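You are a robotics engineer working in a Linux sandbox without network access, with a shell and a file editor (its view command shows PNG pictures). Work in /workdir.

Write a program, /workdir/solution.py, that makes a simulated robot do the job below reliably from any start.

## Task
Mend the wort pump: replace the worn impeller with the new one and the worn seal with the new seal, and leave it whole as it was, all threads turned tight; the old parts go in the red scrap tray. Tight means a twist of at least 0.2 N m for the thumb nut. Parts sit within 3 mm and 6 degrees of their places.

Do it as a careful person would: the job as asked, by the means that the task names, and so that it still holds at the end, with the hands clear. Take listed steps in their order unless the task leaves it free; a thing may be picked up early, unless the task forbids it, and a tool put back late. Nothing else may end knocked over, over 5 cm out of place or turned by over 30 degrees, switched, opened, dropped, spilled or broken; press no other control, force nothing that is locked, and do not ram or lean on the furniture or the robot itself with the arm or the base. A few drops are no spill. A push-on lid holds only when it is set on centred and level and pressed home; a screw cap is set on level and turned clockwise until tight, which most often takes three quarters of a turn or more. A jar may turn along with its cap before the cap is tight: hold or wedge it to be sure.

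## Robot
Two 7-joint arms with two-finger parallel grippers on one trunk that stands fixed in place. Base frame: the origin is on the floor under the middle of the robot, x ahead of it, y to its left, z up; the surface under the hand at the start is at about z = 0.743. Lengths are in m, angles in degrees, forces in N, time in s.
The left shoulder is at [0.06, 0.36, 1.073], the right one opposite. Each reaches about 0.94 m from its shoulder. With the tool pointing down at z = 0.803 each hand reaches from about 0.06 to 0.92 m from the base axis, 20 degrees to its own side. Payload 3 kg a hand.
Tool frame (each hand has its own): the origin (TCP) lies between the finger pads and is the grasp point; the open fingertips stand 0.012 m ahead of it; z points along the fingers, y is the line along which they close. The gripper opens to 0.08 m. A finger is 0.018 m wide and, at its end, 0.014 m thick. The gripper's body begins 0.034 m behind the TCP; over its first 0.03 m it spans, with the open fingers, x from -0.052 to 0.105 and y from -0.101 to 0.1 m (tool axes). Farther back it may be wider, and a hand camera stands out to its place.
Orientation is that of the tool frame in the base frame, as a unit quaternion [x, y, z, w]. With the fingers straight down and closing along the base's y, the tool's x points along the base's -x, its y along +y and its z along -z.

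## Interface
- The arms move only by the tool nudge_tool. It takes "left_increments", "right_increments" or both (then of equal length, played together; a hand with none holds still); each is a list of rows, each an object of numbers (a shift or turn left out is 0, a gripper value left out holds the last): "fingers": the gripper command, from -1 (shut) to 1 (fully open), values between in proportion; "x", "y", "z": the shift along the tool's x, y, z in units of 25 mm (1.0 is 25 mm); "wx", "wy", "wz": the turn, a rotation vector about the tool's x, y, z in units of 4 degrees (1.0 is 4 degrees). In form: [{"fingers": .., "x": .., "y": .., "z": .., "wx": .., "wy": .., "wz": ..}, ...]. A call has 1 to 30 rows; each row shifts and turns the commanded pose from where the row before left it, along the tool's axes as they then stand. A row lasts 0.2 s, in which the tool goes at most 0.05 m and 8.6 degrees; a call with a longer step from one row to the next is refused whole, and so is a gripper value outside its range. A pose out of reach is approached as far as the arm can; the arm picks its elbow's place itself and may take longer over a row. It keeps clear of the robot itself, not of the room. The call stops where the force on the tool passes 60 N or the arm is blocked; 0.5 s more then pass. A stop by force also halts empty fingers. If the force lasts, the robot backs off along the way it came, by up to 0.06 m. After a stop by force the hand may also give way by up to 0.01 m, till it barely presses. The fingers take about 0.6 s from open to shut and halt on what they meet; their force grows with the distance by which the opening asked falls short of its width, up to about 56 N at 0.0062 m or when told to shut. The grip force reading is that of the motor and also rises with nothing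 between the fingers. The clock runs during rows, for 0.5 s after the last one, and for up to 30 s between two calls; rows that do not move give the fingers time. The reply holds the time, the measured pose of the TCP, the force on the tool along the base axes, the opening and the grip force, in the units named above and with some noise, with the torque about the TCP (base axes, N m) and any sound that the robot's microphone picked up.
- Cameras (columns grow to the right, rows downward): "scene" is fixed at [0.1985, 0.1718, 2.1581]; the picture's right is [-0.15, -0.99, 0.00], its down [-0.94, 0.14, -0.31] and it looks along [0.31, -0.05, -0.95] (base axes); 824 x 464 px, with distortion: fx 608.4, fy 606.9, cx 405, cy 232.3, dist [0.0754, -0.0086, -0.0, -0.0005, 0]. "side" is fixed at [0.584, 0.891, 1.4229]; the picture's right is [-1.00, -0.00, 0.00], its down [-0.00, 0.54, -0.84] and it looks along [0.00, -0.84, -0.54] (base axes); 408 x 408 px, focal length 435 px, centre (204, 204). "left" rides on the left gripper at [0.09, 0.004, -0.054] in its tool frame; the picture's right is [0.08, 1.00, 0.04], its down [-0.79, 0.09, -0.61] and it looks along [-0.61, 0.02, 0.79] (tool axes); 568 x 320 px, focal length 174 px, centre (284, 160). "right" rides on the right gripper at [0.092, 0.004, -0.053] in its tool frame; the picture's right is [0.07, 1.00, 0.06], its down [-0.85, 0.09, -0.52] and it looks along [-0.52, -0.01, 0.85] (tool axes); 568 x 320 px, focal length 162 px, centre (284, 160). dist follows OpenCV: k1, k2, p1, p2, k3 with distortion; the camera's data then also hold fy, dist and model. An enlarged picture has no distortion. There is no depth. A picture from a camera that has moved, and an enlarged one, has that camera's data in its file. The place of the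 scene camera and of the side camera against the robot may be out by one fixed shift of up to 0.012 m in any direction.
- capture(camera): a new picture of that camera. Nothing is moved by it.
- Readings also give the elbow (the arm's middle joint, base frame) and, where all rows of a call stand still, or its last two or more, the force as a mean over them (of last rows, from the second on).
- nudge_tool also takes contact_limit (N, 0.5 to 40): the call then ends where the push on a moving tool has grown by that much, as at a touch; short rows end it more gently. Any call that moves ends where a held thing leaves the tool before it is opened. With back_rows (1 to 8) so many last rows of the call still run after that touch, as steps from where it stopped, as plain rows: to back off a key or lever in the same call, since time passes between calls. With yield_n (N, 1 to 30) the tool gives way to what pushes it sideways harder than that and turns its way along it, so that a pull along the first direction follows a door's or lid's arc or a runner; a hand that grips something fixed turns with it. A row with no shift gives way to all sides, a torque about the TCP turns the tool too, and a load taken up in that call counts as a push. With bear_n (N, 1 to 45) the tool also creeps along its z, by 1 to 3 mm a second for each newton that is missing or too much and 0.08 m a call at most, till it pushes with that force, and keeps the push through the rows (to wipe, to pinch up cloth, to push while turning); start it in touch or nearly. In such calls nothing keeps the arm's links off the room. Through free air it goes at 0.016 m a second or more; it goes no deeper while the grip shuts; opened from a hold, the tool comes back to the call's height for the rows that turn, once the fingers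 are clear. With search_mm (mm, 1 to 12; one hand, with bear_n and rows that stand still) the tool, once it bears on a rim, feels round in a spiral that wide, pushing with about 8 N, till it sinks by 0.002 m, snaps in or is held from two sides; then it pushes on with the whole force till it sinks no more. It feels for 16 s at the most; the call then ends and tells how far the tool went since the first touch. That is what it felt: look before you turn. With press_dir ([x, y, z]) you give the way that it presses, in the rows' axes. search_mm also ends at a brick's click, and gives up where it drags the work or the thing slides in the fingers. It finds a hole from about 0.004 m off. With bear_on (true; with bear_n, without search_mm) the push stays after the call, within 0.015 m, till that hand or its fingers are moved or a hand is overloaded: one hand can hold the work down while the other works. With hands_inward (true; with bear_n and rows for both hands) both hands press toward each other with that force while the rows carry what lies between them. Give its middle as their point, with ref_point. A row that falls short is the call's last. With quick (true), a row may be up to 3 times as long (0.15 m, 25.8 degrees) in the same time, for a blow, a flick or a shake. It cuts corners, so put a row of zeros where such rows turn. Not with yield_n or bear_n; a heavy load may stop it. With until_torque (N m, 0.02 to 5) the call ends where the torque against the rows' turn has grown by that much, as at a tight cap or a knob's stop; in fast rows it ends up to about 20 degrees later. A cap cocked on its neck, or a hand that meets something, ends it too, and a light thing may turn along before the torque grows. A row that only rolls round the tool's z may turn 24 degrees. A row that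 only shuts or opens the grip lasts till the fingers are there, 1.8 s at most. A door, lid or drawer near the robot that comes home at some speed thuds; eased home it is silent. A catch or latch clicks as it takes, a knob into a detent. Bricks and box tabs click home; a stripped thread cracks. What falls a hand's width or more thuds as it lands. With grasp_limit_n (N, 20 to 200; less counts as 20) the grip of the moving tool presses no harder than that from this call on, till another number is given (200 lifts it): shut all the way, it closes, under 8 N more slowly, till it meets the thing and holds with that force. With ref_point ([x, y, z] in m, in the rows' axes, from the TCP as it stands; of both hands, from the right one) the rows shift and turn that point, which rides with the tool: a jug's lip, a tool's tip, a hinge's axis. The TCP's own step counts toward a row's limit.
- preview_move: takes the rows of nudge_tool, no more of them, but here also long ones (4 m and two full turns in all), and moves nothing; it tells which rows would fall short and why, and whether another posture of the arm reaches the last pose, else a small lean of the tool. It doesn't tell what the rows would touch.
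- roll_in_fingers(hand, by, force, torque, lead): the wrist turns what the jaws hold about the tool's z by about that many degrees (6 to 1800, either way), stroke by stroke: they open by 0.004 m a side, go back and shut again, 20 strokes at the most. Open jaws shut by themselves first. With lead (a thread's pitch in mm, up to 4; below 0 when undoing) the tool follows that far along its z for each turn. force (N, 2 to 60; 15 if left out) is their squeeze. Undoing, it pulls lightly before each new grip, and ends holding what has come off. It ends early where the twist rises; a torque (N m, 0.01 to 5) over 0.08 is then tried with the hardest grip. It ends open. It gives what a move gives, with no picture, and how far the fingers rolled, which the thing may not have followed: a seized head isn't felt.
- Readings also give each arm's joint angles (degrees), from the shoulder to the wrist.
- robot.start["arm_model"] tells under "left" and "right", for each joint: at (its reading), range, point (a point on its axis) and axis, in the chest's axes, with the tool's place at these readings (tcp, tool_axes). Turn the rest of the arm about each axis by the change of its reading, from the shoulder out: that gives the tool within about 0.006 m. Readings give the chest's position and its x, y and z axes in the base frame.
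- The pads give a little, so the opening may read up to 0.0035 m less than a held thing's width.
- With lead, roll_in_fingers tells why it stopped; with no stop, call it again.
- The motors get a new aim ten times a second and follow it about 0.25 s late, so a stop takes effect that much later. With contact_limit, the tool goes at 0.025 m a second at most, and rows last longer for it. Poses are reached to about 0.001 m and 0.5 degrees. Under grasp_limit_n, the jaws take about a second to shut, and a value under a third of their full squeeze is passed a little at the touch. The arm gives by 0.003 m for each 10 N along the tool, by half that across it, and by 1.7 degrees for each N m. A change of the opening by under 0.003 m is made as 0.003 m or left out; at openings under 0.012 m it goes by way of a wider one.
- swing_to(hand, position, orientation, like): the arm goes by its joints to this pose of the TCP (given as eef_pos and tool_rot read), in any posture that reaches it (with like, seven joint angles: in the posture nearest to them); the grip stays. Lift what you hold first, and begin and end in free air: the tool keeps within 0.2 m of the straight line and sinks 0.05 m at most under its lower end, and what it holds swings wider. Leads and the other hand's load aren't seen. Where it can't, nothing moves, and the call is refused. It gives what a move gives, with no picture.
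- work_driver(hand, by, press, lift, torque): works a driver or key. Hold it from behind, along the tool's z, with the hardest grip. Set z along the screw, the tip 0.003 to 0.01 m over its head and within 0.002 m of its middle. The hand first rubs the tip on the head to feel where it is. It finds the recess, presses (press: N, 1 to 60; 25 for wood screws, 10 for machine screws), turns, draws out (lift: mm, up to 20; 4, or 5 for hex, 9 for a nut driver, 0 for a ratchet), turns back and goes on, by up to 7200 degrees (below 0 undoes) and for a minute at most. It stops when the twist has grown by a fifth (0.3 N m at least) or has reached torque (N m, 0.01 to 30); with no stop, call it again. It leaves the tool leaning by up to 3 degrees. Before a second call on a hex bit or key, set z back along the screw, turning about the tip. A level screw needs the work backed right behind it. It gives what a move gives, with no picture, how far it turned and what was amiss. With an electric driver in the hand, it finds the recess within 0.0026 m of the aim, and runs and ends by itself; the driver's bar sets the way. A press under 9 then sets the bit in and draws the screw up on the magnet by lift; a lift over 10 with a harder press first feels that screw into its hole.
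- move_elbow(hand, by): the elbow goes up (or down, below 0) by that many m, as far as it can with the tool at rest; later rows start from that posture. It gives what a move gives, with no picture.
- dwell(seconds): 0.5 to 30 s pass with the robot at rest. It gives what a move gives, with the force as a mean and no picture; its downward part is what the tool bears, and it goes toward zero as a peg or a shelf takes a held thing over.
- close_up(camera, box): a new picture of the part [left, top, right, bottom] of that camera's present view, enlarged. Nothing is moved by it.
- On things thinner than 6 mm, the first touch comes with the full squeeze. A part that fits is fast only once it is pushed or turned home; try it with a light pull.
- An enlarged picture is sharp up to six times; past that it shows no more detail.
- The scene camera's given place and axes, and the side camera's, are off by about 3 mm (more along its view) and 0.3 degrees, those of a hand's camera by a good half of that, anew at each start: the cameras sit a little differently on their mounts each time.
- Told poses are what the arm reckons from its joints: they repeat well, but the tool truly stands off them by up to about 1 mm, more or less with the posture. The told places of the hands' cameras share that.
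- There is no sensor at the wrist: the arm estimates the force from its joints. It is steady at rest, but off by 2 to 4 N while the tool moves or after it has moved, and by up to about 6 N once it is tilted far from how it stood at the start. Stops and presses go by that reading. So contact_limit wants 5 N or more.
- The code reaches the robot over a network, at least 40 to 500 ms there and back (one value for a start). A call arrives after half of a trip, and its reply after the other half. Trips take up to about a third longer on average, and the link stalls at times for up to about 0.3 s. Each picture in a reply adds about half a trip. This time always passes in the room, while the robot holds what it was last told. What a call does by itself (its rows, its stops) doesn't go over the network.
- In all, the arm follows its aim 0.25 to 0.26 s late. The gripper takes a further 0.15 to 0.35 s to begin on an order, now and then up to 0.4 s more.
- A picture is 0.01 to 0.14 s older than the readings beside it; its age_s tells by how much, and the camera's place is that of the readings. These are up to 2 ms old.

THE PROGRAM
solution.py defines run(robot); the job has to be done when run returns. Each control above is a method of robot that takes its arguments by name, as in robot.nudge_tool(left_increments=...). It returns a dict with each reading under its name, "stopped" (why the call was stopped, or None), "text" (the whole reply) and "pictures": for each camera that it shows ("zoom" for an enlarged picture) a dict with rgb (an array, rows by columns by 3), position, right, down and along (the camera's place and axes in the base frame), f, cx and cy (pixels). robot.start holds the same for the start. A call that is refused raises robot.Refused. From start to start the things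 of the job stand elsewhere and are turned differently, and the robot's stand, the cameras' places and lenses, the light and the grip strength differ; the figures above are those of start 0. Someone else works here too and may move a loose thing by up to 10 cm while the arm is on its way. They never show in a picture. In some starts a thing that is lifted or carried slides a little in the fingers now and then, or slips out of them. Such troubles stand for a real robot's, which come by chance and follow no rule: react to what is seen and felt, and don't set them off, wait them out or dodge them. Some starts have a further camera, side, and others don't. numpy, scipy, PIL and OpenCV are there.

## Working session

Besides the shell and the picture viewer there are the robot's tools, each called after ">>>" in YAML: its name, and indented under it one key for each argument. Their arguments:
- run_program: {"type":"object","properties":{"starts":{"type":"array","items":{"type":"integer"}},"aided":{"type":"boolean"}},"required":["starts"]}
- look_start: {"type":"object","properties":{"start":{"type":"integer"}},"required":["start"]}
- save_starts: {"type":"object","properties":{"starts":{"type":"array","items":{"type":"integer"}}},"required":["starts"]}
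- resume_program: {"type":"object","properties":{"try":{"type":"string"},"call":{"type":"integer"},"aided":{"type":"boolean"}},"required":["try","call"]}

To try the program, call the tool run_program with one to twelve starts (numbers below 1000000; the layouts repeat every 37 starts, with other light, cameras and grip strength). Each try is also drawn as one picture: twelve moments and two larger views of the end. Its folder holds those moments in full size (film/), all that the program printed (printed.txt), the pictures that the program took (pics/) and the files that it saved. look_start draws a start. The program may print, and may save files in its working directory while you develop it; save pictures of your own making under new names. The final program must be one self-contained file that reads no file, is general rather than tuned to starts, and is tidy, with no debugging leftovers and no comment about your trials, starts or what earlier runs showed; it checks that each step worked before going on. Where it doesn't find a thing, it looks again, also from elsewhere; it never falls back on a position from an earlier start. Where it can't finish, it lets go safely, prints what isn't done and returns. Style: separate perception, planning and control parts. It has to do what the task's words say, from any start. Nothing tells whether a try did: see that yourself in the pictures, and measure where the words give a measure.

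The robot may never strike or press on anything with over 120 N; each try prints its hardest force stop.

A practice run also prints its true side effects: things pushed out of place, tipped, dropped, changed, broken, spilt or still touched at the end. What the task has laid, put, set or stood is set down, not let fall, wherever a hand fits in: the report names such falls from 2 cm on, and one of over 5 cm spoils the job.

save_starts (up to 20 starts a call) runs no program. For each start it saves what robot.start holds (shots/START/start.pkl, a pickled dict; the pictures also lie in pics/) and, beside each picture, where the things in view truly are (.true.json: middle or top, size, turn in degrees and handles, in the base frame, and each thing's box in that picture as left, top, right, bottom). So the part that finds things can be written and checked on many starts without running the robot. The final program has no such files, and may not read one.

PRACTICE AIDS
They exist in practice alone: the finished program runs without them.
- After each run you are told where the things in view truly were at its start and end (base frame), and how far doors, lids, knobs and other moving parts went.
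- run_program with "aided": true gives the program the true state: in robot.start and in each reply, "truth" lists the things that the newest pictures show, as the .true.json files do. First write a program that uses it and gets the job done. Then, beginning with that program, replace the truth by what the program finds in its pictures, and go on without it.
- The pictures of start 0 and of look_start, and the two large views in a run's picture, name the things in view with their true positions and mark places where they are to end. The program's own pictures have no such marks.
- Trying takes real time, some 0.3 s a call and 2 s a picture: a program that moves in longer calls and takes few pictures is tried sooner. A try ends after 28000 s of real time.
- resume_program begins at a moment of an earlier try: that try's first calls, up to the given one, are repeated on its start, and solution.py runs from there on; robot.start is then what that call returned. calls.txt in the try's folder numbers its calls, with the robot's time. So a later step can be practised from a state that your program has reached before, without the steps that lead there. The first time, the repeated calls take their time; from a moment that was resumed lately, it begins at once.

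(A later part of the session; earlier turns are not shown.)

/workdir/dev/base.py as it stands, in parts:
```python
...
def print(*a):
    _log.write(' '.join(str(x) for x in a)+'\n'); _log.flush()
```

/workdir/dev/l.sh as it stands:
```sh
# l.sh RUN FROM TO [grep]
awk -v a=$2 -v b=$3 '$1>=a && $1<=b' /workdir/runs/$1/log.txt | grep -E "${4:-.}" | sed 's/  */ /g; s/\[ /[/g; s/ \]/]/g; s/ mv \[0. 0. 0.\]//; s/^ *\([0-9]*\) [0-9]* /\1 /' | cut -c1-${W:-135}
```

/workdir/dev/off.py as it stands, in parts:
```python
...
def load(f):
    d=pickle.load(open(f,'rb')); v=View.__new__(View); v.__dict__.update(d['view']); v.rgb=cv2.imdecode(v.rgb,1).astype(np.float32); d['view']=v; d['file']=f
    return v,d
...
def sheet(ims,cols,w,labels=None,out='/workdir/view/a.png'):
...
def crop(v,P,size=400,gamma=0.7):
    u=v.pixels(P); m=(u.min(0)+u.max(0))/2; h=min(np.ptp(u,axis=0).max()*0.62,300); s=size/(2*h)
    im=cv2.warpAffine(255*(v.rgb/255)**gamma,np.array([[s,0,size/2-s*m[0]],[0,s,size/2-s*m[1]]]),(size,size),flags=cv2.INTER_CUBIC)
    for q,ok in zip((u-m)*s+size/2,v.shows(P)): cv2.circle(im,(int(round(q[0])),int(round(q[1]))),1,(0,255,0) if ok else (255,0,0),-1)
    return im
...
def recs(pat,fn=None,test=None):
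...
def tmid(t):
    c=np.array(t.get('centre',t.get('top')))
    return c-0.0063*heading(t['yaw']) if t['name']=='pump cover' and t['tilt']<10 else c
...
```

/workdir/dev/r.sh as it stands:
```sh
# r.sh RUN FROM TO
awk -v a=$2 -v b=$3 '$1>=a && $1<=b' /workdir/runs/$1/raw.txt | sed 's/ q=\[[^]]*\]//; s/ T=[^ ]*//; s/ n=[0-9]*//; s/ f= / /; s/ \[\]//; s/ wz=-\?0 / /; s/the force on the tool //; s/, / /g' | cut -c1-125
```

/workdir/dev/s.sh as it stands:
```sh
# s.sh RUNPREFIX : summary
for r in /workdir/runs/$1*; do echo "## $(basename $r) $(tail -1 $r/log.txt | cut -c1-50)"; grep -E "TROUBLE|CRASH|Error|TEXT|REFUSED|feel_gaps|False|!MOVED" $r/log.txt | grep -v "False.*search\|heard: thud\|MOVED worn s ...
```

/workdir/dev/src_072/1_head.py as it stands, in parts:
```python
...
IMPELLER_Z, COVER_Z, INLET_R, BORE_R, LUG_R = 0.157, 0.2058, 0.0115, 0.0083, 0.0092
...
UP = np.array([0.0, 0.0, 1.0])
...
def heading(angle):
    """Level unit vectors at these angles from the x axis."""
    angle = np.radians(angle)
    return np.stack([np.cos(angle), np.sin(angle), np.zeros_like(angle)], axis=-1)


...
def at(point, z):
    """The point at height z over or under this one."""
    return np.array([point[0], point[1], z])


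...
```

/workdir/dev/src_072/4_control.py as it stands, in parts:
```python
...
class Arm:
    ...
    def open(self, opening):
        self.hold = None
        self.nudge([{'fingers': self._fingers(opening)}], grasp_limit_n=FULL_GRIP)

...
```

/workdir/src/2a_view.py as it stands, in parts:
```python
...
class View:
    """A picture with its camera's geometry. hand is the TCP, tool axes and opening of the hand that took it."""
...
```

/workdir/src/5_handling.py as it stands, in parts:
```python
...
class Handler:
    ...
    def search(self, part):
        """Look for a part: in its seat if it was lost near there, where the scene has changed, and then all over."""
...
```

>>> run_program:
  starts: [41,42,43,45,46,47,48,49,50,51,52,53]
  aided: true

```text
start 41: the program ran to its end; ended at 1973 s after 987 calls; force stops 0; side effects: none; picture: runs/074_start41/film.png
truly, at the start (base frame, m): new impeller middle [0.696, 0.104, 0.753], turned -17.0 degrees; new seal middle [0.833, 0.164, 0.749], turned 18.0 degrees; pump cover middle [0.767, -0.008, 0.9], turned -100.0 degrees; thumb nut middle [0.809, -0.031, 0.896], turned -100.0 degrees; thumb nut middle [0.777, 0.047, 0.895], turned -100.0 degrees; thumb nut middle [0.72, -0.016, 0.896], turned -100.0 degrees; worn impeller middle [0.768, -0.003, 0.864], turned -100.0 degrees; scrap tray top [0.638, -0.239, 0.736], turned -108.0 degrees
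truly, at the end (base frame, m): new impeller middle [0.768, -0.003, 0.864], turned 78.0 degrees; new seal middle [0.768, -0.002, 0.865], turned -103.0 degrees; pump cover middle [0.767, -0.008, 0.9], turned -100.0 degrees; thumb nut middle [0.809, -0.031, 0.896], turned -165.0 degrees; thumb nut middle [0.777, 0.047, 0.896], turned 139.0 degrees; thumb nut middle [0.72, -0.016, 0.896], turned 132.0 degrees; worn impeller middle [0.675, -0.253, 0.757], turned -145.0 degrees; worn seal middle [0.593, -0.232, 0.738], turned 150.0 degrees; scrap tray top [0.638, -0.239, 0.736], turned -108.0 degrees
Setback: the cover does not find its way in.
Setback: the nut 2 slipped out of the fingers.
The pump is mended.

start 42: the program ran to its end; ended at 1438 s after 797 calls; force stops 0; side effects: none; picture: runs/074_start42/film.png
truly, at the start (base frame, m): new impeller middle [0.617, 0.228, 0.764], turned -118.0 degrees; new seal middle [0.778, 0.384, 0.762], turned 174.0 degrees; pump cover middle [0.738, 0.169, 0.908], turned -81.0 degrees; thumb nut middle [0.785, 0.161, 0.904], turned -81.0 degrees; thumb nut middle [0.729, 0.223, 0.904], turned -81.0 degrees; thumb nut middle [0.697, 0.147, 0.905], turned 171.0 degrees; worn impeller middle [0.737, 0.174, 0.873], turned -81.0 degrees; scrap tray top [0.738, -0.207, 0.747], turned -70.0 degrees
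truly, at the end (base frame, m): new impeller middle [0.737, 0.174, 0.873], turned -148.0 degrees; new seal middle [0.737, 0.174, 0.874], turned 115.0 degrees; pump cover middle [0.738, 0.168, 0.908], turned -80.0 degrees; thumb nut middle [0.785, 0.161, 0.904], turned -76.0 degrees; thumb nut middle [0.729, 0.223, 0.904], turned -92.0 degrees; thumb nut middle [0.697, 0.147, 0.904], turned 24.0 degrees; worn impeller middle [0.782, -0.189, 0.768], turned -125.0 degrees; worn seal middle [0.697, -0.23, 0.75], turned 178.0 degrees; scrap tray top [0.738, -0.207, 0.747], turned -70.0 degrees
The pump is mended.

start 43: the program ran to its end; ended at 1113 s after 724 calls; force stops 0; side effects: none; picture: runs/074_start43/film.png
truly, at the start (base frame, m): new impeller middle [0.559, 0.401, 0.766], turned 172.0 degrees; new seal middle [0.776, 0.47, 0.763], turned 144.0 degrees; pump cover middle [0.692, 0.23, 0.917], turned -84.0 degrees; thumb nut middle [0.74, 0.218, 0.912], turned -84.0 degrees; thumb nut middle [0.687, 0.287, 0.914], turned -33.0 degrees; thumb nut middle [0.648, 0.209, 0.912], turned 120.0 degrees; worn impeller middle [0.692, 0.236, 0.88], turned -84.0 degrees; scrap tray top [0.723, -0.129, 0.748], turned -98.0 degrees
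truly, at the end (base frame, m): new impeller middle [0.692, 0.236, 0.88], turned 159.0 degrees; new seal middle [0.775, 0.237, 0.75], turned 130.0 degrees; pump cover middle [0.426, 0.299, 0.778], turned -84.0 degrees; thumb nut middle [0.5, 0.168, 0.765], turned -126.0 degrees; thumb nut middle [0.666, 0.035, 0.765], turned 132.0 degrees; thumb nut middle [0.56, 0.079, 0.765], turned 149.0 degrees; worn impeller middle [0.682, -0.132, 0.77], turned -110.0 degrees; worn seal middle [0.764, -0.144, 0.751], turned -136.0 degrees; scrap tray top [0.723, -0.129, 0.748], turned -98.0 degrees
Setback: the nut 2 slipped out of the fingers.
Setback: the new impeller slipped out of the fingers.
Setback: the new impeller slipped out of the fingers.
Setback: the new impeller slipped out of the fingers.
Setback: the new seal slipped out of the fingers.
Setback: the new seal was not found.
Not done: fit the new seal, put the cover on, put nut 1 on, put nut 2 on, put nut 3 on, tighten the nuts, draw the hands back.

start 45: the program ran to its end; ended at 1675 s after 1123 calls; force stops 0; side effects: none; picture: runs/074_start45/film.png
truly, at the start (base frame, m): new impeller middle [0.73, 0.115, 0.756], turned 72.0 degrees; new seal middle [0.702, 0.464, 0.754], turned 45.0 degrees; pump cover middle [0.701, 0.257, 0.898], turned -77.0 degrees; thumb nut middle [0.747, 0.252, 0.894], turned -77.0 degrees; thumb nut middle [0.688, 0.31, 0.895], turned 10.0 degrees; thumb nut middle [0.661, 0.233, 0.894], turned -77.0 degrees; scrap tray top [0.814, -0.061, 0.74], turned -74.0 degrees; seal rest middle [0.699, 0.46, 0.744], turned -44.0 degrees
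truly, at the end (base frame, m): new impeller middle [0.73, 0.115, 0.756], turned 72.0 degrees; new seal middle [0.702, 0.464, 0.754], turned 45.0 degrees; pump cover middle [0.517, 0.567, 0.767], turned -77.0 degrees; thumb nut middle [0.53, 0.365, 0.755], turned 117.0 degrees; thumb nut middle [0.575, 0.11, 0.755], turned -112.0 degrees; thumb nut middle [0.5, 0.262, 0.755], turned 118.0 degrees; worn impeller middle [0.774, -0.073, 0.761], turned -127.0 degrees; worn seal middle [0.456, 0.141, 0.738], turned -55.0 degrees; scrap tray top [0.814, -0.061, 0.74], turned -74.0 degrees
Setback: the worn seal did not get into the tray.
Setback: the worn seal did not get into the tray.
Setback: the worn seal did not get into the tray.
Setback: the worn seal did not get into the tray.
Setback: the worn seal did not get into the tray.
Not done: scrap the worn seal, fit the new impeller, fit the new seal, put the cover on, put nut 1 on, put nut 2 on, put nut 3 on, tighten the nuts, draw the hands back.

start 46: the program ran to its end; ended at 1522 s after 790 calls; force stops 0; side effects: none; picture: runs/074_start46/film.png
truly, at the start (base frame, m): new impeller middle [0.586, 0.344, 0.765], turned 58.0 degrees; new seal middle [0.657, 0.455, 0.762], turned -16.0 degrees; pump cover middle [0.717, 0.198, 0.911], turned -81.0 degrees; thumb nut middle [0.764, 0.19, 0.908], turned 119.0 degrees; thumb nut middle [0.708, 0.252, 0.908], turned -68.0 degrees; thumb nut middle [0.675, 0.175, 0.907], turned -131.0 degrees; worn seal middle [0.716, 0.203, 0.876], turned -81.0 degrees; scrap tray top [0.699, -0.106, 0.748], turned -86.0 degrees; seal rest middle [0.654, 0.454, 0.752], turned -106.0 degrees
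truly, at the end (base frame, m): new impeller middle [0.716, 0.203, 0.875], turned 90.0 degrees; new seal middle [0.717, 0.203, 0.876], turned -49.0 degrees; pump cover middle [0.717, 0.197, 0.911], turned -81.0 degrees; thumb nut middle [0.764, 0.19, 0.907], turned -178.0 degrees; thumb nut middle [0.708, 0.252, 0.907], turned -76.0 degrees; thumb nut middle [0.675, 0.175, 0.907], turned -132.0 degrees; worn impeller middle [0.651, -0.108, 0.769], turned -83.0 degrees; worn seal middle [0.744, -0.094, 0.75], turned -69.0 degrees; scrap tray top [0.699, -0.106, 0.748], turned -86.0 degrees
Setback: the cover slipped out of the fingers.
The pump is mended.

start 47: the program ran to its end; ended at 1351 s after 755 calls; force stops 0; side effects: none; picture: runs/074_start47/film.png
truly, at the start (base frame, m): new impeller middle [0.593, 0.402, 0.764], turned 68.0 degrees; new seal middle [0.744, 0.393, 0.763], turned 40.0 degrees; pump cover middle [0.677, 0.251, 0.903], turned -79.0 degrees; thumb nut middle [0.722, 0.245, 0.9], turned -131.0 degrees; thumb nut middle [0.667, 0.303, 0.9], turned 88.0 degrees; thumb nut middle [0.638, 0.228, 0.899], turned 154.0 degrees; scrap tray top [0.634, -0.067, 0.748], turned -96.0 degrees; red scrap tray middle [0.634, -0.067, 0.76], turned -96.0 degrees
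truly, at the end (base frame, m): new impeller middle [0.677, 0.257, 0.869], turned 93.0 degrees; new seal middle [0.676, 0.257, 0.87], turned -35.0 degrees; pump cover middle [0.677, 0.251, 0.903], turned -79.0 degrees; thumb nut middle [0.722, 0.245, 0.899], turned 32.0 degrees; thumb nut middle [0.667, 0.303, 0.899], turned 179.0 degrees; thumb nut middle [0.638, 0.228, 0.899], turned 167.0 degrees; worn impeller middle [0.674, -0.07, 0.768], turned -79.0 degrees; worn seal middle [0.592, -0.071, 0.751], turned -120.0 degrees; scrap tray top [0.634, -0.067, 0.748], turned -96.0 degrees
The pump is mended.

start 48: the program ran to its end; ended at 1600 s after 808 calls; force stops 1, the hardest at 60 N; side effects: none; picture: runs/074_start48/film.png
truly, at the start (base frame, m): new impeller middle [0.483, 0.27, 0.771], turned -92.0 degrees; new seal middle [0.709, 0.482, 0.767], turned -13.0 degrees; pump cover middle [0.663, 0.264, 0.924], turned -80.0 degrees; thumb nut middle [0.713, 0.256, 0.919], turned -80.0 degrees; thumb nut middle [0.653, 0.321, 0.919], turned -80.0 degrees; thumb nut middle [0.62, 0.239, 0.919], turned -80.0 degrees; scrap tray top [0.715, -0.053, 0.753], turned -113.0 degrees
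truly, at the end (base frame, m): new impeller middle [0.662, 0.269, 0.886], turned -30.0 degrees; new seal middle [0.662, 0.269, 0.887], turned -35.0 degrees; pump cover middle [0.663, 0.264, 0.924], turned -80.0 degrees; thumb nut middle [0.713, 0.256, 0.919], turned 71.0 degrees; thumb nut middle [0.653, 0.321, 0.919], turned 91.0 degrees; thumb nut middle [0.62, 0.239, 0.919], turned 98.0 degrees; worn impeller middle [0.677, -0.038, 0.775], turned -97.0 degrees; worn seal middle [0.754, -0.072, 0.755], turned -47.0 degrees; scrap tray top [0.716, -0.054, 0.753], turned -113.0 degrees
Setback: the new impeller slipped out of the fingers.
The pump is mended.

start 49: the program ran to its end; ended at 1959 s after 1036 calls; force stops 0; side effects: none; picture: runs/074_start49/film.png
truly, at the start (base frame, m): new impeller middle [0.597, 0.234, 0.768], turned 130.0 degrees; new seal middle [0.74, 0.234, 0.768], turned 167.0 degrees; pump cover middle [0.673, 0.011, 0.908], turned -95.0 degrees; thumb nut middle [0.714, -0.008, 0.905], turned 23.0 degrees; thumb nut middle [0.678, 0.063, 0.904], turned -95.0 degrees; thumb nut middle [0.628, 0.0, 0.904], turned 92.0 degrees; scrap tray top [0.657, -0.369, 0.752], turned -47.0 degrees; seal rest middle [0.742, 0.234, 0.757], turned -123.0 degrees
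truly, at the end (base frame, m): new impeller middle [0.673, 0.016, 0.874], turned 145.0 degrees; new seal middle [0.673, 0.016, 0.875], turned -115.0 degrees; pump cover middle [0.673, 0.01, 0.908], turned -95.0 degrees; thumb nut middle [0.714, -0.008, 0.904], turned -121.0 degrees; thumb nut middle [0.678, 0.063, 0.904], turned 69.0 degrees; thumb nut middle [0.628, 0.0, 0.904], turned -92.0 degrees; worn impeller middle [0.626, -0.397, 0.773], turned -89.0 degrees; worn seal middle [0.683, -0.332, 0.755], turned 99.0 degrees; scrap tray top [0.657, -0.369, 0.752], turned -47.0 degrees
The pump is mended.

start 50: the program ran to its end; ended at 1848 s after 985 calls; force stops 0; side effects: none; picture: runs/074_start50/film.png
truly, at the start (base frame, m): new impeller middle [0.446, 0.072, 0.755], turned 152.0 degrees; new seal middle [0.813, 0.231, 0.751], turned 0.0 degrees; pump cover middle [0.624, 0.06, 0.912], turned -89.0 degrees; thumb nut middle [0.673, 0.044, 0.908], turned 48.0 degrees; thumb nut middle [0.623, 0.12, 0.908], turned -89.0 degrees; thumb nut middle [0.576, 0.042, 0.908], turned 140.0 degrees; scrap tray top [0.625, -0.291, 0.737], turned -95.0 degrees; red scrap tray middle [0.625, -0.291, 0.749], turned -95.0 degrees
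truly, at the end (base frame, m): new impeller middle [0.624, 0.066, 0.874], turned -28.0 degrees; new seal middle [0.624, 0.066, 0.875], turned -47.0 degrees; pump cover middle [0.624, 0.059, 0.912], turned -89.0 degrees; thumb nut middle [0.673, 0.044, 0.908], turned -62.0 degrees; thumb nut middle [0.623, 0.12, 0.908], turned 91.0 degrees; thumb nut middle [0.576, 0.042, 0.908], turned 100.0 degrees; worn impeller middle [0.666, -0.294, 0.76], turned -29.0 degrees; worn seal middle [0.584, -0.296, 0.74], turned 127.0 degrees; scrap tray top [0.625, -0.291, 0.737], turned -95.0 degrees
Setback: the worn seal does not come off.
Setback: the new impeller slipped out of the fingers.
Setback: the nut 1 slipped out of the fingers.
The pump is mended.

start 51: the program ran to its end; ended at 1464 s after 814 calls; force stops 0; side effects: none; picture: runs/074_start51/film.png
truly, at the start (base frame, m): new impeller middle [0.707, 0.132, 0.764], turned 2.0 degrees; new seal middle [0.818, 0.147, 0.76], turned 149.0 degrees; pump cover middle [0.697, -0.056, 0.916], turned -102.0 degrees; thumb nut middle [0.74, -0.081, 0.911], turned -102.0 degrees; thumb nut middle [0.709, 0.001, 0.911], turned -102.0 degrees; thumb nut middle [0.648, -0.062, 0.911], turned -102.0 degrees; worn impeller middle [0.698, -0.05, 0.879], turned -102.0 degrees; worn seal middle [0.698, -0.05, 0.88], turned -102.0 degrees; scrap tray top [0.568, -0.418, 0.746], turned -67.0 degrees; seal rest middle [0.818, 0.148, 0.75], turned -119.0 degrees
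truly, at the end (base frame, m): new impeller middle [0.698, -0.05, 0.879], turned -42.0 degrees; new seal middle [0.698, -0.051, 0.88], turned -170.0 degrees; pump cover middle [0.696, -0.056, 0.916], turned -102.0 degrees; thumb nut middle [0.74, -0.081, 0.911], turned 86.0 degrees; thumb nut middle [0.709, 0.001, 0.911], turned 76.0 degrees; thumb nut middle [0.648, -0.062, 0.911], turned 102.0 degrees; worn impeller middle [0.606, -0.403, 0.768], turned -131.0 degrees; worn seal middle [0.533, -0.443, 0.749], turned -109.0 degrees; scrap tray top [0.568, -0.418, 0.746], turned -67.0 degrees
The pump is mended.

start 52: the program ran to its end; ended at 1618 s after 896 calls; force stops 0; side effects: none; picture: runs/074_start52/film.png
truly, at the start (base frame, m): new impeller middle [0.694, 0.203, 0.767], turned 97.0 degrees; new seal middle [0.577, 0.263, 0.765], turned -165.0 degrees; pump cover middle [0.695, 0.049, 0.914], turned -81.0 degrees; thumb nut middle [0.742, 0.041, 0.91], turned 24.0 degrees; thumb nut middle [0.686, 0.104, 0.911], turned -159.0 degrees; thumb nut middle [0.653, 0.026, 0.91], turned 16.0 degrees; scrap tray top [0.8, -0.276, 0.75], turned -77.0 degrees; seal rest middle [0.578, 0.265, 0.754], turned -72.0 degrees
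truly, at the end (base frame, m): new impeller middle [0.694, 0.054, 0.878], turned 103.0 degrees; new seal middle [0.694, 0.054, 0.879], turned 154.0 degrees; pump cover middle [0.695, 0.048, 0.914], turned -80.0 degrees; thumb nut middle [0.742, 0.041, 0.91], turned 111.0 degrees; thumb nut middle [0.686, 0.104, 0.91], turned -41.0 degrees; thumb nut middle [0.653, 0.026, 0.91], turned 111.0 degrees; worn impeller middle [0.76, -0.285, 0.771], turned -140.0 degrees; worn seal middle [0.84, -0.258, 0.752], turned 54.0 degrees; scrap tray top [0.8, -0.276, 0.75], turned -77.0 degrees
Setback: the worn seal slipped out of the fingers.
Setback: the new impeller slipped out of the fingers.
Setback: the nut 2 slipped out of the fingers.
The pump is mended.

start 53: the program ran to its end; ended at 1538 s after 814 calls; force stops 0; side effects: none; picture: runs/074_start53/film.png
truly, at the start (base frame, m): new impeller middle [0.804, 0.21, 0.765], turned -10.0 degrees; new seal middle [0.627, 0.266, 0.763], turned 21.0 degrees; pump cover middle [0.645, 0.102, 0.911], turned -89.0 degrees; thumb nut middle [0.69, 0.087, 0.906], turned -89.0 degrees; thumb nut middle [0.644, 0.157, 0.907], turned 173.0 degrees; thumb nut middle [0.6, 0.085, 0.908], turned 141.0 degrees; scrap tray top [0.582, -0.235, 0.748], turned -85.0 degrees; red scrap tray middle [0.582, -0.235, 0.759], turned -85.0 degrees; seal rest middle [0.629, 0.268, 0.752], turned -63.0 degrees
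truly, at the end (base frame, m): new impeller middle [0.645, 0.107, 0.875], turned 26.0 degrees; new seal middle [0.645, 0.107, 0.876], turned -31.0 degrees; pump cover middle [0.645, 0.101, 0.911], turned -89.0 degrees; thumb nut middle [0.69, 0.087, 0.906], turned -86.0 degrees; thumb nut middle [0.644, 0.157, 0.906], turned -113.0 degrees; thumb nut middle [0.6, 0.085, 0.906], turned -36.0 degrees; worn impeller middle [0.536, -0.239, 0.769], turned -73.0 degrees; worn seal middle [0.627, -0.231, 0.75], turned -91.0 degrees; scrap tray top [0.582, -0.235, 0.748], turned -85.0 degrees
The pump is mended.
```

```bash
cd /workdir; for s in 41 43 48 49 50; do N=9 sh dev/s.sh 074_start$s; done; sh dev/l.sh 074_start45 300 345 | grep -v SLID | head -20; for r in runs/074*; do grep feel_gaps $r/log.txt | tail -1; done | cut -c20- | tr '\n' ' '
```

```text
## 074_start41  983 1967 ===== draw the hands back
467 !MOVED pump cover [0.6071 -0.4458 0.764] -> [0.6743 -0.4711 0.764] -100.0 -111.0 0
467 accept False cover [0.605 -0.445 0.765] tilt 0/0 ERR [-69.2 26.3 1.2] dy 10.6 confirm 0.00
486 TROUBLE the cover does not find its way in
590 !MOVED thumb nut [0.531 0.141 0.752] -> [0.539 0.112 0.753] 96.0 73.0 175
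590 TROUBLE the nut 2 slipped out of the fingers
830 feel_gaps [0.2 0.4 0.1] 
912 REFUSED swing_to was refused: it found no way there; nothing moved {'hand': 'right', 'position': [0.778094
983 feel_gaps [0.3 0.1 0.4] 
## 074_start43  720 1107 TROUBLE the new seal was not found
178 TROUBLE the nut 2 slipped out of the fingers
363 !MOVED new impeller [0.559 0.4 0.95] -> [0.546 0.361 0.773] 172.0 99.0 91
363 TROUBLE the new impeller slipped out of the fingers
364 !MOVED new impeller [0.546 0.361 0.773] -> [0.546 0.361 0.765] 99.0 152.0 77
396 !MOVED new impeller [0.585 0.433 0.764] -> [0.605 0.363 0.766] -123.0 -168.0 180
396 TROUBLE the new impeller slipped out of the fingers
415 !MOVED new impeller [0.604 0.363 0.822] -> [0.465 0.449 0.765] -168.0 24.0 77
415 TROUBLE the new impeller slipped out of the fingers
416 !MOVED new impeller [0.465 0.449 0.765] -> [0.419 0.437 0.765] 24.0 147.0 77
## 074_start48  805 1593 ===== draw the hands back
102 TEXT stopped in row 9 (left hand): the force on the tool passed its limit at 60 N (the readings are from a
333 !MOVED new impeller [0.492 0.267 0.771] -> [0.513 0.35 0.771] -91.0 -30.0 88
333 TROUBLE the new impeller slipped out of the fingers
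334 !MOVED new impeller [0.513 0.35 0.771] -> [0.515 0.362 0.769] -30.0 -92.0 77
637 feel_gaps [1. 1.3 1.2] 
805 feel_gaps [0. 0. 0.] 
## 074_start49 1033 1952 ===== draw the hands back
415 grasp False r y90 l0 w19.9 new seal [0.409 -0.026 0.751] tilt 0/0 ERR [-47.7 79.3 -0.1] 
417 accept False new seal [0.409 -0.026 0.751] tilt 0/0 ERR [-47.7 79.3 -0.1] confirm 0.00
474 press_home False z -0.5 
706 feel_gaps [2.3 2.2 2.4] 
1033 feel_gaps [-0.1 0.1 -0.] 
## 074_start50  982 1843 ===== draw the hands back
360 TROUBLE the worn seal does not come off
436 !MOVED new impeller [0.446 0.073 0.953] -> [0.412 0.109 0.759] 152.0 -6.0 178
436 TROUBLE the new impeller slipped out of the fingers
447 accept False new impeller [0.413 0.109 0.755] tilt 180/180 ERR [0.8 1.2 0.2] dy 5.2 confirm 0.00
619 !MOVED thumb nut [0.501 0.229 0.754] -> [0.5 0.238 0.757] 107.0 106.0 22
619 TROUBLE the nut 1 slipped out of the fingers
620 !MOVED thumb nut [0.5 0.238 0.757] -> [0.489 0.303 0.754] 106.0 -87.0 180
859 feel_gaps [0.1 -0.1 0.1] 
982 feel_gaps [0.2 0. -0.1] 
300 accept True worn seal [0.709 0.25 0.869] tilt 19/20 ERR [-0.6 0.7 -0.1] mv [7.4 -8.1 -0.6] look_on_pump 0.89
306 gauge l y-87 l0 w4.6 worn seal [0.709 0.251 0.872] tilt 16/17 ERR [-1. 1.4 -0.] mv [-0.5 1.7 3.1] sup 0.90
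306 grasp True l y-87 l0 w4.6 worn seal [0.709 0.251 0.872] tilt 16/17 ERR [-1. 1.4 -0.] 
310 gauge l y-87 l15 w4.6 worn seal [0.456 0.14 0.801] tilt 6/7 ERR [0.1 0.9 0.3] mv [0.5 -0.4 0.6] sup 0.90
317 accept True worn seal [0.455 0.14 0.739] tilt 0/0 ERR [0.1 1.3 0.7] mv [0.3 0.2 0.] confirm 1.00
323 accept True worn seal [0.455 0.139 0.739] tilt 0/0 ERR [-0. -0.4 0.7] mv [-0.2 -1.7 0.] confirm 1.00
327 gauge r y105 l0 w4.2 worn seal [0.455 0.138 0.739] tilt 1/0 ERR [-0.3 -0.1 0.7] mv [-0.3 -0.8 -0.1] sup 0.93
327 grasp True r y105 l0 w4.2 worn seal [0.455 0.138 0.739] tilt 1/0 ERR [-0.3 -0.1 0.7] 
330 gauge r y105 l0 w4.2 worn seal [0.456 0.14 0.799] tilt 1/0 ERR [-0.1 -0.1 -0.1] mv [0.4 0.2 -0.1] sup 0.94
337 accept True worn seal [0.453 0.145 0.73] tilt 5/0 ERR [-1.5 5. -7.5] mv [-3.1 4.8 -8.3] confirm 0.69
339 accept True worn seal [0.454 0.14 0.739] tilt 0/0 ERR [-0. -0.3 0.7] mv [1.4 -5.1 8.3] confirm 1.00
343 gauge r y105 l0 w4.2 worn seal [0.454 0.14 0.739] tilt 0/0 ERR [0.1 -0.5 0.7] mv [0.1 -0.2 -0.1] sup 0.93
343 grasp True r y105 l0 w4.2 worn seal [0.454 0.14 0.739] tilt 0/0 ERR [0.1 -0.5 0.7] 
 [0.3 0.1 0.4]       [0.  0.  0.1]       [ 0.2 -0.2  0.1]       [0.1 0.  0.1]       [0. 0. 0.]       [-0.1  0.1 -0. ]       [ 0.2  0.  -0.1]       [0.  0.1 0.1]       [-0.3 -0.2 -0. ]       [0.1 0.1 0.1]      
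```

```bash
cd /workdir && grep -n "new seal" runs/074_start43/log.txt | tail -12 | cut -d: -f2- | sed 's/  */ /g' | cut -c1-140; grep -B1 -A26 "===== scrap the worn seal" runs/074_start50/log.txt | sed 's/  */ /g; s/worn seal//; s/mv \[[^]]*\]//' | cut -c1-110 | head -42
```

```text
 501 814 accept False new seal [0.719 0.312 0.938] tilt 1/6 ERR [-56.1 74.9 188.2] mv [0. 0. 0.] search 0.00
 509 827 accept True new seal [0.776 0.238 0.759] tilt 0/6 ERR [0.7 0.5 9.1] mv [ 56.8 -74.4 -179.1] search 0.80
 509 827 ===== fit the new seal
 525 836 accept False new seal [0.776 0.238 0.759] tilt 0/6 ERR [0.7 0.5 9.1] mv [0. 0. 0.] search 0.00
 534 854 accept True new seal [0.775 0.237 0.759] tilt 0/6 ERR [0.4 0.2 9.1] mv [-0.3 -0.4 0. ] search 0.68
 550 864 accept False new seal [0.775 0.237 0.759] tilt 0/6 ERR [0.4 0.2 9.1] mv [0. 0. 0.] search 0.00
 559 882 accept True new seal [0.775 0.238 0.759] tilt 0/6 ERR [0.3 0.5 9.1] mv [-0.1 0.4 0. ] search 0.67
 575 892 accept False new seal [0.775 0.238 0.759] tilt 0/6 ERR [0.3 0.5 9.1] mv [0. 0. 0.] search 0.00
 584 910 accept False new seal [0.775 0.238 0.759] tilt 0/6 ERR [0.3 0.5 9.1] mv [0. 0. 0.] search 0.00
 612 916 accept False new seal [0.775 0.238 0.759] tilt 0/6 ERR [0.3 0.5 9.1] mv [0. 0. 0.] search 0.00
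 720 1107 accept False new seal [0.775 0.238 0.759] tilt 0/6 ERR [0.3 0.5 9.1] mv [0. 0. 0.] search 0.00
 720 1107 TROUBLE the new seal was not found
 279 534 accept True worn impeller [ 0.666 -0.295 0.759] tilt 0/0 ERR [ 0. -0.6 -0.8] dy -3.8  confirm 0.92
 279 534 ===== scrap the 
 291 558 lift_seal  [0.624 0.066 0.875] tilt 0/16 ERR [-3.3 3. -6.8] 
 293 560 accept True  [0.627 0.062 0.881] tilt 16/16 ERR [ 0.1 -0.6 -0.9]  look_on_pump 0.85
 297 571 shove_seal  [0.627 0.062 0.881] tilt 16/17 ERR [-0.9 0.4 -0.9] 
 300 573 accept True  [0.628 0.062 0.881] tilt 16/17 ERR [-0.2 0. -1.4]  look_on_pump 0.78
 304 582 shove_seal  [0.628 0.062 0.881] tilt 16/17 ERR [-0.2 0. -1.4] 
 307 584 accept True  [0.628 0.062 0.881] tilt 16/17 ERR [-0.3 -0.2 -1.1]  look_on_pump 0.77
 311 593 shove_seal  [0.628 0.062 0.881] tilt 16/17 ERR [-0.3 -0.2 -1.1] 
 316 600 accept True  [0.627 0.062 0.881] tilt 17/17 ERR [-0.5 0.1 -0.9]  look_on_pump 0.87
 320 610 shove_seal  [0.627 0.062 0.881] tilt 17/17 ERR [-0.5 0.1 -0.9] 
 323 613 accept True  [0.628 0.062 0.881] tilt 16/17 ERR [ 0.2 -0.3 -1.1]  look_on_pump 0.78
 327 622 shove_seal  [0.628 0.062 0.881] tilt 16/17 ERR [ 0.2 -0.3 -1.1] 
 330 625 accept True  [0.628 0.062 0.881] tilt 16/17 ERR [ 0.2 -0.5 -1.2]  look_on_pump 0.78
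 334 634 shove_seal  [0.628 0.062 0.881] tilt 16/17 ERR [ 0.2 -0.5 -1.2] 
 337 636 accept True  [0.628 0.061 0.881] tilt 16/17 ERR [ 0.1 -0.6 -0.9]  look_on_pump 0.78
 341 645 shove_seal  [0.628 0.061 0.881] tilt 16/16 ERR [ 0.1 -0.6 -0.9] 
 346 652 accept True  [0.628 0.062 0.881] tilt 16/16 ERR [-0.2 -0.3 -0.7]  look_on_pump 0.91
 350 663 shove_seal  [0.628 0.062 0.881] tilt 16/16 ERR [-0.2 -0.3 -0.7] 
 353 666 accept True  [0.628 0.062 0.881] tilt 15/16 ERR [ 0.2 -0.3 -0.9]  look_on_pump 0.78
 357 675 shove_seal  [0.628 0.062 0.881] tilt 15/14 ERR [ 0.2 -0.3 -0.9] 
 360 677 accept True  [0.628 0.061 0.882] tilt 14/14 ERR [-0. -0.5 -0.1]  look_on_pump 0.85
 360 677 TROUBLE the  does not come off
 363 682 ===== scrap the 
 365 683 accept True  [0.628 0.062 0.882] tilt 13/14 ERR [ 0.3 -0.5 -0.2]  look_on_pump 0.83
 369 692 shove_seal  [0.628 0.062 0.882] tilt 13/21 ERR [0.3 1.5 0.8] 
 372 694 accept True  [0.628 0.06 0.88 ] tilt 20/21 ERR [-0.1 -0.1 -0.8]  look_on_pump 0.75
 376 703 shove_seal  [0.628 0.06 0.88 ] tilt 20/21 ERR [-1.1 1.9 -0.8] 
 379 706 accept True  [0.629 0.058 0.88 ] tilt 20/21 ERR [-0.3 -0. -1. ]  look_on_pump 0.78
 383 714 shove_seal  [0.629 0.058 0.88 ] tilt 20/20 ERR [-4.3 9. -0. ] 
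 386 717 accept True  [0.633 0.049 0.88 ] tilt 19/20 ERR [-0.2 -0.5 -0.2]  look_on_pump 0.91
 392 727 gauge l y-108 l0 w4.6  [0.634 0.049 0.885] tilt 13/13 ERR [-0.6 0.8 -0.4]  sup 0.65
 392 727 grasp True l y-108 l0 w4.6  [0.634 0.049 0.885] tilt 13/13 ERR [-0.6 0.8 -0.4] 
 395 737 !SLID  [ 0.5 29.1 9.8] [ 0.5 29.2 9.6] tilt 13 4
 396 737 gauge l y-108 l13 w4.6  [0.394 0.185 0.798] tilt 4/4 ERR [ 0.3 0.1 -0.3]  sup 0.73
 403 747 accept True  [0.394 0.186 0.735] tilt 0/0 ERR [-0. -0.2 0.2]  confirm 0.98
 409 761 accept True  [0.395 0.186 0.735] tilt 0/0 ERR [0.7 0.1 0.2]  confirm 0.97
 413 768 gauge r y105 l0 w4.3  [0.394 0.188 0.732] tilt 3/0 ERR [ 1.4 2.3 -2.6]  sup 0.69
 413 768 grasp True r y105 l0 w4.3  [0.394 0.188 0.732] tilt 3/0 ERR [ 1.4 2.3 -2.6] 
 416 777 check_tray True r y-45 l0 w4.3  [ 0.586 -0.295 0.798] tilt 3/0 ERR [ 1.1 -3.4 -2.8] 
 417 777 gauge r y-45 l0 w4.3  [ 0.586 -0.293 0.801] tilt 1/0 ERR [ 0.6 -1. 0.2]  sup 0.94
 424 788 accept True  [ 0.585 -0.297 0.739] tilt 0/0 ERR [ 1.4 -1. -0.8]  confirm 0.98
```

```bash
cd /workdir && sh dev/r.sh 074_start50 284 311 | cut -c1-100; sh dev/r.sh 074_start50 366 383| cut -c1-100; grep "pump \[" runs/074_start50/log.txt; echo; sh dev/r.sh 074_start48 96 106;  sh dev/l.sh 074_start48 96 112; echo; sh dev/r.sh 074_start41 480 487; sh dev/l.sh 074_start41 474 492
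```

```text
284 l dz=173.9 f=0.814 p=[0.6235 0.0672 0.9262] F=[-0.2 1.7 -0.1] w=0.0726 
285 l dz=40.5 [7] p=[0.6237 0.0655 0.8848] F=[0.0 1.0 1.4] w=0.0726 
286 l dz=0.0 f=-1.0 [25] p=[0.6241 0.066 0.885] F=[0.2 1.0 1.7] w=0.0616 
287 l dz=-10.9 p=[0.6243 0.0661 0.8962] F=[-0.4 0.2 0.0] w=0.0616 
288 l dz=0.0 p=[0.6272 0.0583 0.8957] F=[-0.7 1.5 0.5] w=0.0616 
289 l dz=0.9 p=[0.6272 0.0587 0.8945] F=[-1.8 1.1 2.2] w=0.0616 
290 l dz=0.0 f=0.714 [200] p=[0.6272 0.0587 0.8945] F=[-1.4 1.8 0.7] w=0.0686 
291 l dz=-60.0 p=[0.6275 0.0585 0.9545] F=[-1.3 0.8 0.7] w=0.0686 
292 l dz=5.3 f=1.0 p=[0.624 0.066 0.95] F=[-0.5 1.4 0.0] w=0.0797 
294 l dz=24.1 wz=-111 f=-1.0 p=[0.5975 0.0922 0.9256] F=[-0.5 0.7 1.0] w=0.0 
295 l dz=29.9 [7] p=[0.5974 0.0928 0.896] F=[-0.2 -0.2 1.2] w=0.0 
296 l dz=0.0 [7] p=[0.6 0.0907 0.8964] F=[-1.1 0.8 -0.8] w=0.0  changed by as much as was asked; the
297 l dz=0.0 p=[0.5986 0.0915 0.8965] F=[0.0 1.0 -1.4] w=0.0 
298 l dz=-54.1 p=[0.598 0.0918 0.9505] F=[0.2 0.7 -0.1] w=0.0 
299 l dz=0.1 f=1.0 p=[0.6238 0.066 0.9495] F=[-0.4 1.0 0.3] w=0.0794 
301 l dz=24.0 wz=-2 f=-1.0 p=[0.5976 0.0921 0.9258] F=[-0.2 2.1 -0.6] w=0.0 
302 l dz=30.0 [7] p=[0.5979 0.0913 0.896] F=[-0.2 1.5 -0.4] w=0.0 
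303 l dz=0.0 [7] p=[0.5998 0.0895 0.8954] F=[-1.0 1.5 -0.9] w=0.0  changed by as much as was asked; 
304 l dz=0.0 p=[0.5985 0.0906 0.8952] F=[-0.2 1.0 -0.1] w=0.0 
305 l dz=-54.1 p=[0.5982 0.0906 0.9497] F=[-1.6 0.7 0.4] w=0.0 
306 l dz=-0.0 f=1.0 p=[0.6242 0.0661 0.949] F=[0.1 1.3 -0.1] w=0.0797 
308 l dz=24.0 wz=2 f=-1.0 p=[0.5982 0.0927 0.926] F=[1.5 2.5 2.6] w=0.0 
309 l dz=30.0 [7] p=[0.5985 0.092 0.8954] F=[0.6 1.8 0.8] w=0.0 
310 l dz=0.0 [7] p=[0.6007 0.0904 0.8953] F=[0.1 3.2 0.0] w=0.0  changed by as much as was asked; th
311 l dz=0.0 p=[0.5999 0.0916 0.8951] F=[0.3 2.1 0.2] w=0.0 
366 l dz=24.2 wz=1 f=-1.0 p=[0.5979 0.0918 0.9257] F=[-0.3 1.7 0.0] w=0.0 
367 l dz=30.0 [7] p=[0.5979 0.0914 0.8956] F=[-0.9 3.1 1.7] w=0.0 
368 l dz=0.0 [7] p=[0.6003 0.0892 0.8959] F=[-0.6 2.0 1.6] w=0.0  changed by as much as was asked; t
369 l dz=0.0 p=[0.5987 0.09 0.8959] F=[0.1 1.6 0.5] w=0.0 
370 l dz=-54.1 p=[0.5986 0.0909 0.9495] F=[-2.1 -0.3 0.6] w=0.0 
371 l dz=-0.1 f=1.0 p=[0.6234 0.0652 0.95] F=[-0.5 2.1 0.8] w=0.0797 
373 l dz=24.1 wz=11 f=-1.0 p=[0.6037 0.0947 0.9255] F=[0.7 1.3 1.1] w=0.0 
374 l dz=29.9 [7] p=[0.6043 0.0944 0.8963] F=[0.6 0.2 2.3] w=0.0 
375 l dz=0.0 [7] p=[0.6053 0.0923 0.8963] F=[0.0 1.8 1.9] w=0.0  changed by as much as was asked; th
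376 l dz=0.0 p=[0.6043 0.0945 0.8959] F=[0.8 1.8 0.9] w=0.0 
377 l dz=-54.1 p=[0.6044 0.0941 0.9498] F=[-0.2 1.1 0.4] w=0.0 
378 l dz=-0.0 f=1.0 p=[0.6238 0.0656 0.9501] F=[-0.5 2.1 1.1] w=0.0799 
380 l dz=24.1 wz=2 f=-1.0 p=[0.6056 0.0939 0.9264] F=[-0.4 -0.2 0.7] w=0.0 
381 l dz=30.1 [7] p=[0.6057 0.094 0.8959] F=[-0.7 -0.6 2.5] w=0.0 
382 l dz=0.0 [7] p=[0.6129 0.0832 0.8956] F=[-1.7 2.1 0.7] w=0.0 
383 l dz=0.0 p=[0.612 0.0847 0.8956] F=[-0.9 1.3 1.0] w=0.0 
  35   51 pump [0.6237 0.066  0.7326] 1.0428 -89.0 table err -0.4 fitter left clutter 661

97 l dz=-40.0 p=[0.6533 0.321 1.0206] F=[-0.9 -1.6 1.2] w=0.026 ny=41 
98 l dz=171.9 wz=30 p=[0.5608 0.0952 0.8462] F=[-2.1 -0.8 1.5] w=0.026 ny=11 
100 l dz=27.5 p=[0.5599 0.0949 0.8191] F=[-2.9 0.6 -0.2] w=0.026 ny=10 
101 l dz=18.0 [7] p=[0.5599 0.0951 0.8009] F=[-2.4 0.6 1.2] w=0.026 ny=10 
102 l dz=27.0 [7] p=[0.56 0.0953 0.7889] F=[-0.2 -1.0 3.4] w=0.026 ny=10  passed its limit at 60 N (the readings
103 l dz=0.0 p=[0.5597 0.0956 0.7888] F=[0.7 -0.9 2.1] w=0.026 ny=10 
104 l dz=0.0 f=0.107 [200] p=[0.5598 0.0956 0.7888] F=[0.7 -0.9 2.5] w=0.044 ny=10 
105 l dz=-60.0 p=[0.5596 0.0957 0.8483] F=[-1.5 -0.1 -0.1] w=0.044 
96 gauge l y95 l0 w26.0 nut 1 [0.653 0.321 0.962] tilt 0/0 ERR [-0.7 1.1 0.3] sup 1.00
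99 gauge l y65 l0 w26.0 nut 1 [0.561 0.095 0.827] tilt 0/0 ERR [-0.1 1.2 0.4] sup 0.86
102 TEXT stopped in row 9 (left hand): the force on the tool passed its limit at 60 N (the readings are from after the stop); the comma
106 accept True nut 1 [0.559 0.095 0.77] tilt 0/0 ERR [-0.9 -0.1 -0.2] mv [-0.8 -0.6 0.] confirm 0.99
106 ===== take nut 2 off

480 r dz=-205.4 p=[0.6797 -0.4746 0.9883] F=[0.1 -0.6 -3.3] w=0.0218 
481 r dz=0.1 wz=-11 p=[0.766 -0.0047 0.9893] F=[-0.7 -1.4 -3.1] w=0.0218 
483 r dz=44.5 wz=1 p=[0.7642 -0.0057 0.9447] F=[-0.1 -1.5 -1.7] w=0.0218 
484 r dz=29.0 [7] p=[0.766 -0.0052 0.9396] F=[-1.3 -0.5 -0.2] w=0.0218 : changed by as much as was asked; the 
485 r dz=3.0 p=[0.766 -0.0051 0.9396] F=[-3.3 -0.4 3.8] w=0.0218 
486 r dz=0.0 [20 5 [0.03412550029359895 -0.002738923017056749 0.9994138024514262]] p=[0.7616 -0.0166 0.9354] F=[-5.1 -5.1 13.
487 r dz=-60.0 p=[0.7622 -0.0163 0.9877] F=[-0.6 0.1 -3.8] w=0.0218 
475 accept True cover [0.679 -0.473 0.765] tilt 0/0 ERR [0.2 -0.4 1.2] dy 0.4 mv [0.1 -3.2 0.] confirm 0.93
479 gauge r y174 l0 w21.8 cover [0.679 -0.473 0.765] tilt 0/0 ERR [0.2 -0. 1.2] dy 0.4 sup 0.80
479 grasp True r y174 l0 w21.8 cover [0.679 -0.473 0.765] tilt 0/0 ERR [0.2 -0. 1.2] dy 0.4 
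482 gauge r y185 l0 w21.8 cover [0.765 -0.005 0.971] tilt 2/0 ERR [-0.4 -0.1 0.3] dy 0.8 mv [-2.2 -0.3 -0.6] sup 0.85
486 TROUBLE the cover does not find its way in
490 gauge r y173 l2 w21.8 cover [0.786 -0.46 0.817] tilt 1/1 ERR [-1.3 -0.5 0.1] dy 1.1 sup 0.86
```

```bash
cd /workdir && grep -h SLID runs/0{57,60,73,74}*/log.txt | grep -v seal | sed 's/  */ /g; s/\[ /[/g; s/ \]/]/g' | python3 -c "
import sys,re,numpy as np
for l in sys.stdin:
    a,b=[np.array(x.split(),float) for x in re.findall(r'\[([^]]*)\]',l)]; t=l.split('tilt')[1].split()
    if int(t[0])<10 and int(t[1])<40: print(l.split('SLID')[1].split('[')[0].split()[-1],(b-a).round(0).astype(int),*t,end=' | \n')
" | sort | tr -d '\n'; echo; for p in cover nut "new impeller"; do grep -h "gauge.* $p" runs/0{57,60,73,74}*/log.txt | grep -v "mv \[0. 0. 0.\]\|mv \[-\? *0\. *-\?0\. *-\?0\. *\]" | sed 's/  */ /g; s/\[ /[/g; s/ \]/]/g' | python3 -c "
import sys,re,numpy as np
for l in sys.stdin:
    e,m=[np.array(re.search(k+r' \[([^]]*)\]',l).group(1).split(),float) for k in ('ERR','mv')]; t=re.search(r'tilt (\d+)/(\d+)',l).groups()
    if int(t[1])<30 and (np.linalg.norm(m)>1.2 or abs(int(t[0])-int(t[1]))>1): print('$p'[:5],t,e,m,l.split()[-1])
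"; done; grep "passed its limit" runs/0[4-7]*/raw.txt | cut -c1-120
```

```text
cover [ 2 -1 21] 0 0 | impeller [ 0 -1  3] 0 0 | impeller [ 0 -1 18] 0 1 | impeller [ 0 -2  0] 0 0 | impeller [ 2 -1 23] 0 2 | impeller [-1  0  0] 0 7 | impeller [-1  0  2] 0 1 | impeller [-1  0  3] 0 1 | impeller [-1 -1  0] 0 13 | impeller [-1 -1  0] 0 6 | impeller [-2  0  4] 0 3 | impeller [0 0 0] 0 4 | impeller [0 0 0] 0 6 | impeller [0 0 0] 1 18 | impeller [0 0 6] 0 1 | impeller [0 0 7] 0 0 | impeller [0 1 0] 3 12 | impeller [1 0 0] 0 3 | impeller [1 0 0] 0 3 | impeller [1 0 0] 4 1 | nut [ 1 -2  0] 0 0 | nut [ 1 -2  0] 1 0 | nut [ 2  1 -1] 0 1 | nut [ 2 -1  0] 0 0 | nut [ 2 -2  0] 0 0 | nut [ 3 -2 31] 0 8 | nut [-2  0  0] 0 0 | nut [-2 -1  0] 0 0 | nut [-3  1  0] 0 0 | nut [-3  2  0] 0 0 | nut [-3 -1  0] 0 0 | nut [0 0 4] 0 0 | nut [0 0 4] 0 0 | nut [0 1 3] 0 0 | nut [0 1 3] 0 0 | nut [1 0 4] 0 0 | nut [3 0 0] 0 0 | nut [3 0 0] 0 0 | nut [4 0 0] 0 0 | 
cover ('2', '0') [-0.4 -0.1  0.3] [-2.2 -0.3 -0.6] 0.85
cover ('2', '0') [ 1.  -2.1  0.4] [ 1.  -1.3 -0.4] 0.92
nut ('0', '0') [ 0.5  0.8 -0.4] [ 0.7  0.9 -1.8] 0.95
nut ('1', '1') [-0.9  0.3 -1.7] [-0.3 -0.3 -4.3] 1.00
nut ('0', '0') [0.2 0.9 0.2] [ 0.2 -0.2 -3.6] 1.00
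nut ('4', '4') [-0.2 -0.2  0.5] [-0.4 -1.3 -0.2] 0.79
nut ('3', '0') [-2.3 -4.4  7.3] [-3.3 -6.   5.6] 0.81
nut ('0', '0') [-0.1 -0.6 -0.3] [ 0.1  0.1 -1.3] 1.00
nut ('1', '0') [0.6 0.8 0. ] [ 0.5  1.  -3. ] 1.00
nut ('0', '0') [0.5 0.  0.3] [-0.1  0.9 -1.6] 0.96
nut ('1', '1') [0.  0.6 0.7] [-0.   0.1 -1.2] 0.87
nut ('0', '0') [-0.   0.9 -0.1] [-0.   0.2 -3.5] 1.00
nut ('1', '0') [ 0.  -0.2  0.2] [ 0.2 -0.2 -3.8] 1.00
nut ('3', '4') [0.3 1.2 0.4] [ 0.   1.4 -0.1] 1.00
new i ('1', '0') [-1.9  1.4  1. ] [-1.1  0.8  0.7] 0.95
new i ('3', '5') [ 0.3 -1.   1.3] [ 0.  -1.6  2.5] 0.75
new i ('0', '0') [-0.2 -0.2  0.6] [-0.2  0.1 -1.2] 0.64
new i ('1', '0') [-0.1 -0.3 -0.2] [ 0.2  0.5 -1.2] 0.65
runs/040_start14/raw.txt:447 r n=1 dz=0.0 wz=0 f=0.599 [200] p=[0.6973, -0.0491, 0.8906] F=[2.1, 2.1, 3.4] T=0.21 w=0.06
runs/040_start14/raw.txt:577 r n=1 dz=0.0 wz=0 f=-1.0 [30] p=[0.6974, -0.0496, 0.8907] F=[2.8, -0.4, 0.9] T=-0.12 w=0.05
runs/040_start14/raw.txt:723 r n=6 dz=-221.8 wz=0 f=0.024 [] p=[0.6979, -0.0498, 0.8964] F=[13.1, 4.8, -1.1] T=0.08 w=0.
runs/040_start16/raw.txt:400 l n=3 dz=28.3 wz=-0 f= [] p=[0.4439, 0.3345, 0.8443] F=[-1.2, -1.2, 0.8] T=0.22 w=0.044 q=[
runs/040_start16/raw.txt:431 l n=5 dz=60.2 wz=0 f=0.005 [] p=[0.4395, 0.3351, 0.8627] F=[-1.4, 0.3, -0.2] T=0.21 w=0.039
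runs/040_start16/raw.txt:437 l n=4 dz=33.7 wz=-0 f= [] p=[0.4438, 0.3355, 0.8624] F=[-0.6, -1.6, 4.4] T=0.17 w=0.0398 q=
runs/040_start16/raw.txt:443 l n=4 dz=33.8 wz=0 f= [] p=[0.4426, 0.3367, 0.8625] F=[0.2, -1.3, 4.7] T=0.13 w=0.0398 q=[ 
runs/040_start16/raw.txt:449 l n=4 dz=33.6 wz=0 f= [] p=[0.4447, 0.3345, 0.8624] F=[-0.5, -2.3, 3.0] T=0.11 w=0.0398 q=[
runs/040_start23/raw.txt:429 l n=2 dz=6.0 wz=0 f= [] p=[0.7216, 0.0589, 0.908] F=[1.4, 0.0, 0.3] T=-0.04 w=0.0483 q=[ 26
runs/046_start23/raw.txt:681 l n=3 dz=7.6 wz=0 f= [] p=[0.7208, 0.0595, 0.8907] F=[0.4, 0.0, 0.7] T=0.13 w=0.0508 q=[   
runs/057_start1/raw.txt:425 l n=2 dz=3.0 wz=0 f= [] p=[0.6381, 0.1648, 0.9415] F=[0.0, 1.0, 4.3] T=0.07 w=0.0119 q=[ 41 
runs/074_start48/raw.txt:102 l n=16 dz=27.0 wz=0 f= [7] p=[0.56, 0.0953, 0.7889] F=[-0.2, -1.0, 3.4] T=0.1 w=0.026 q=[ 5
```

```bash
cd /workdir && python3 - <<'E'
exec(open('/workdir/dev/off.py').read())
ims=[];lab=[]
for s in sorted(os.listdir('shots'),key=int):
    st=pickle.load(open(f'shots/{s}/start.pkl','rb'))
    if 'side' not in st['pictures']: continue
    f=glob.glob(f'shots/{s}/pics/*side*.true.json'); T=json.load(open(f[0])); T=T['things'] if isinstance(T,dict) else T
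    c=[t for t in T if t['name']=='pump cover']
    if not c: continue
    c=c[0]; v=View(st['pictures']['side']); top=c['foot_top_z'][1]; k=(c['foot_top_z'][1]-c['foot_top_z'][0])/0.0665
    foot=at(tmid(c),top-COVER_Z*k); Pp=np.vstack([foot+k*(0.063*heading(np.arange(0,360,30))+z*UP) for z in (0.012,0.1295)])
    ims.append(crop(v,Pp,300)); lab.append(f'{s} {c["yaw"]}')
    if len(ims)==4: break
for r in recs('074_start43',['find_resting'],lambda r:r['call']>500 and r['args'][0][1]['cam']!='scene'):
    if len(ims)<8 and r['call'] in (505,509,530,534,555,559,580,584): ims.append(r['args'][0].rgb); lab.append(r['id'])
sheet(ims,4,310,lab)
E
```

```text
(no output)
```

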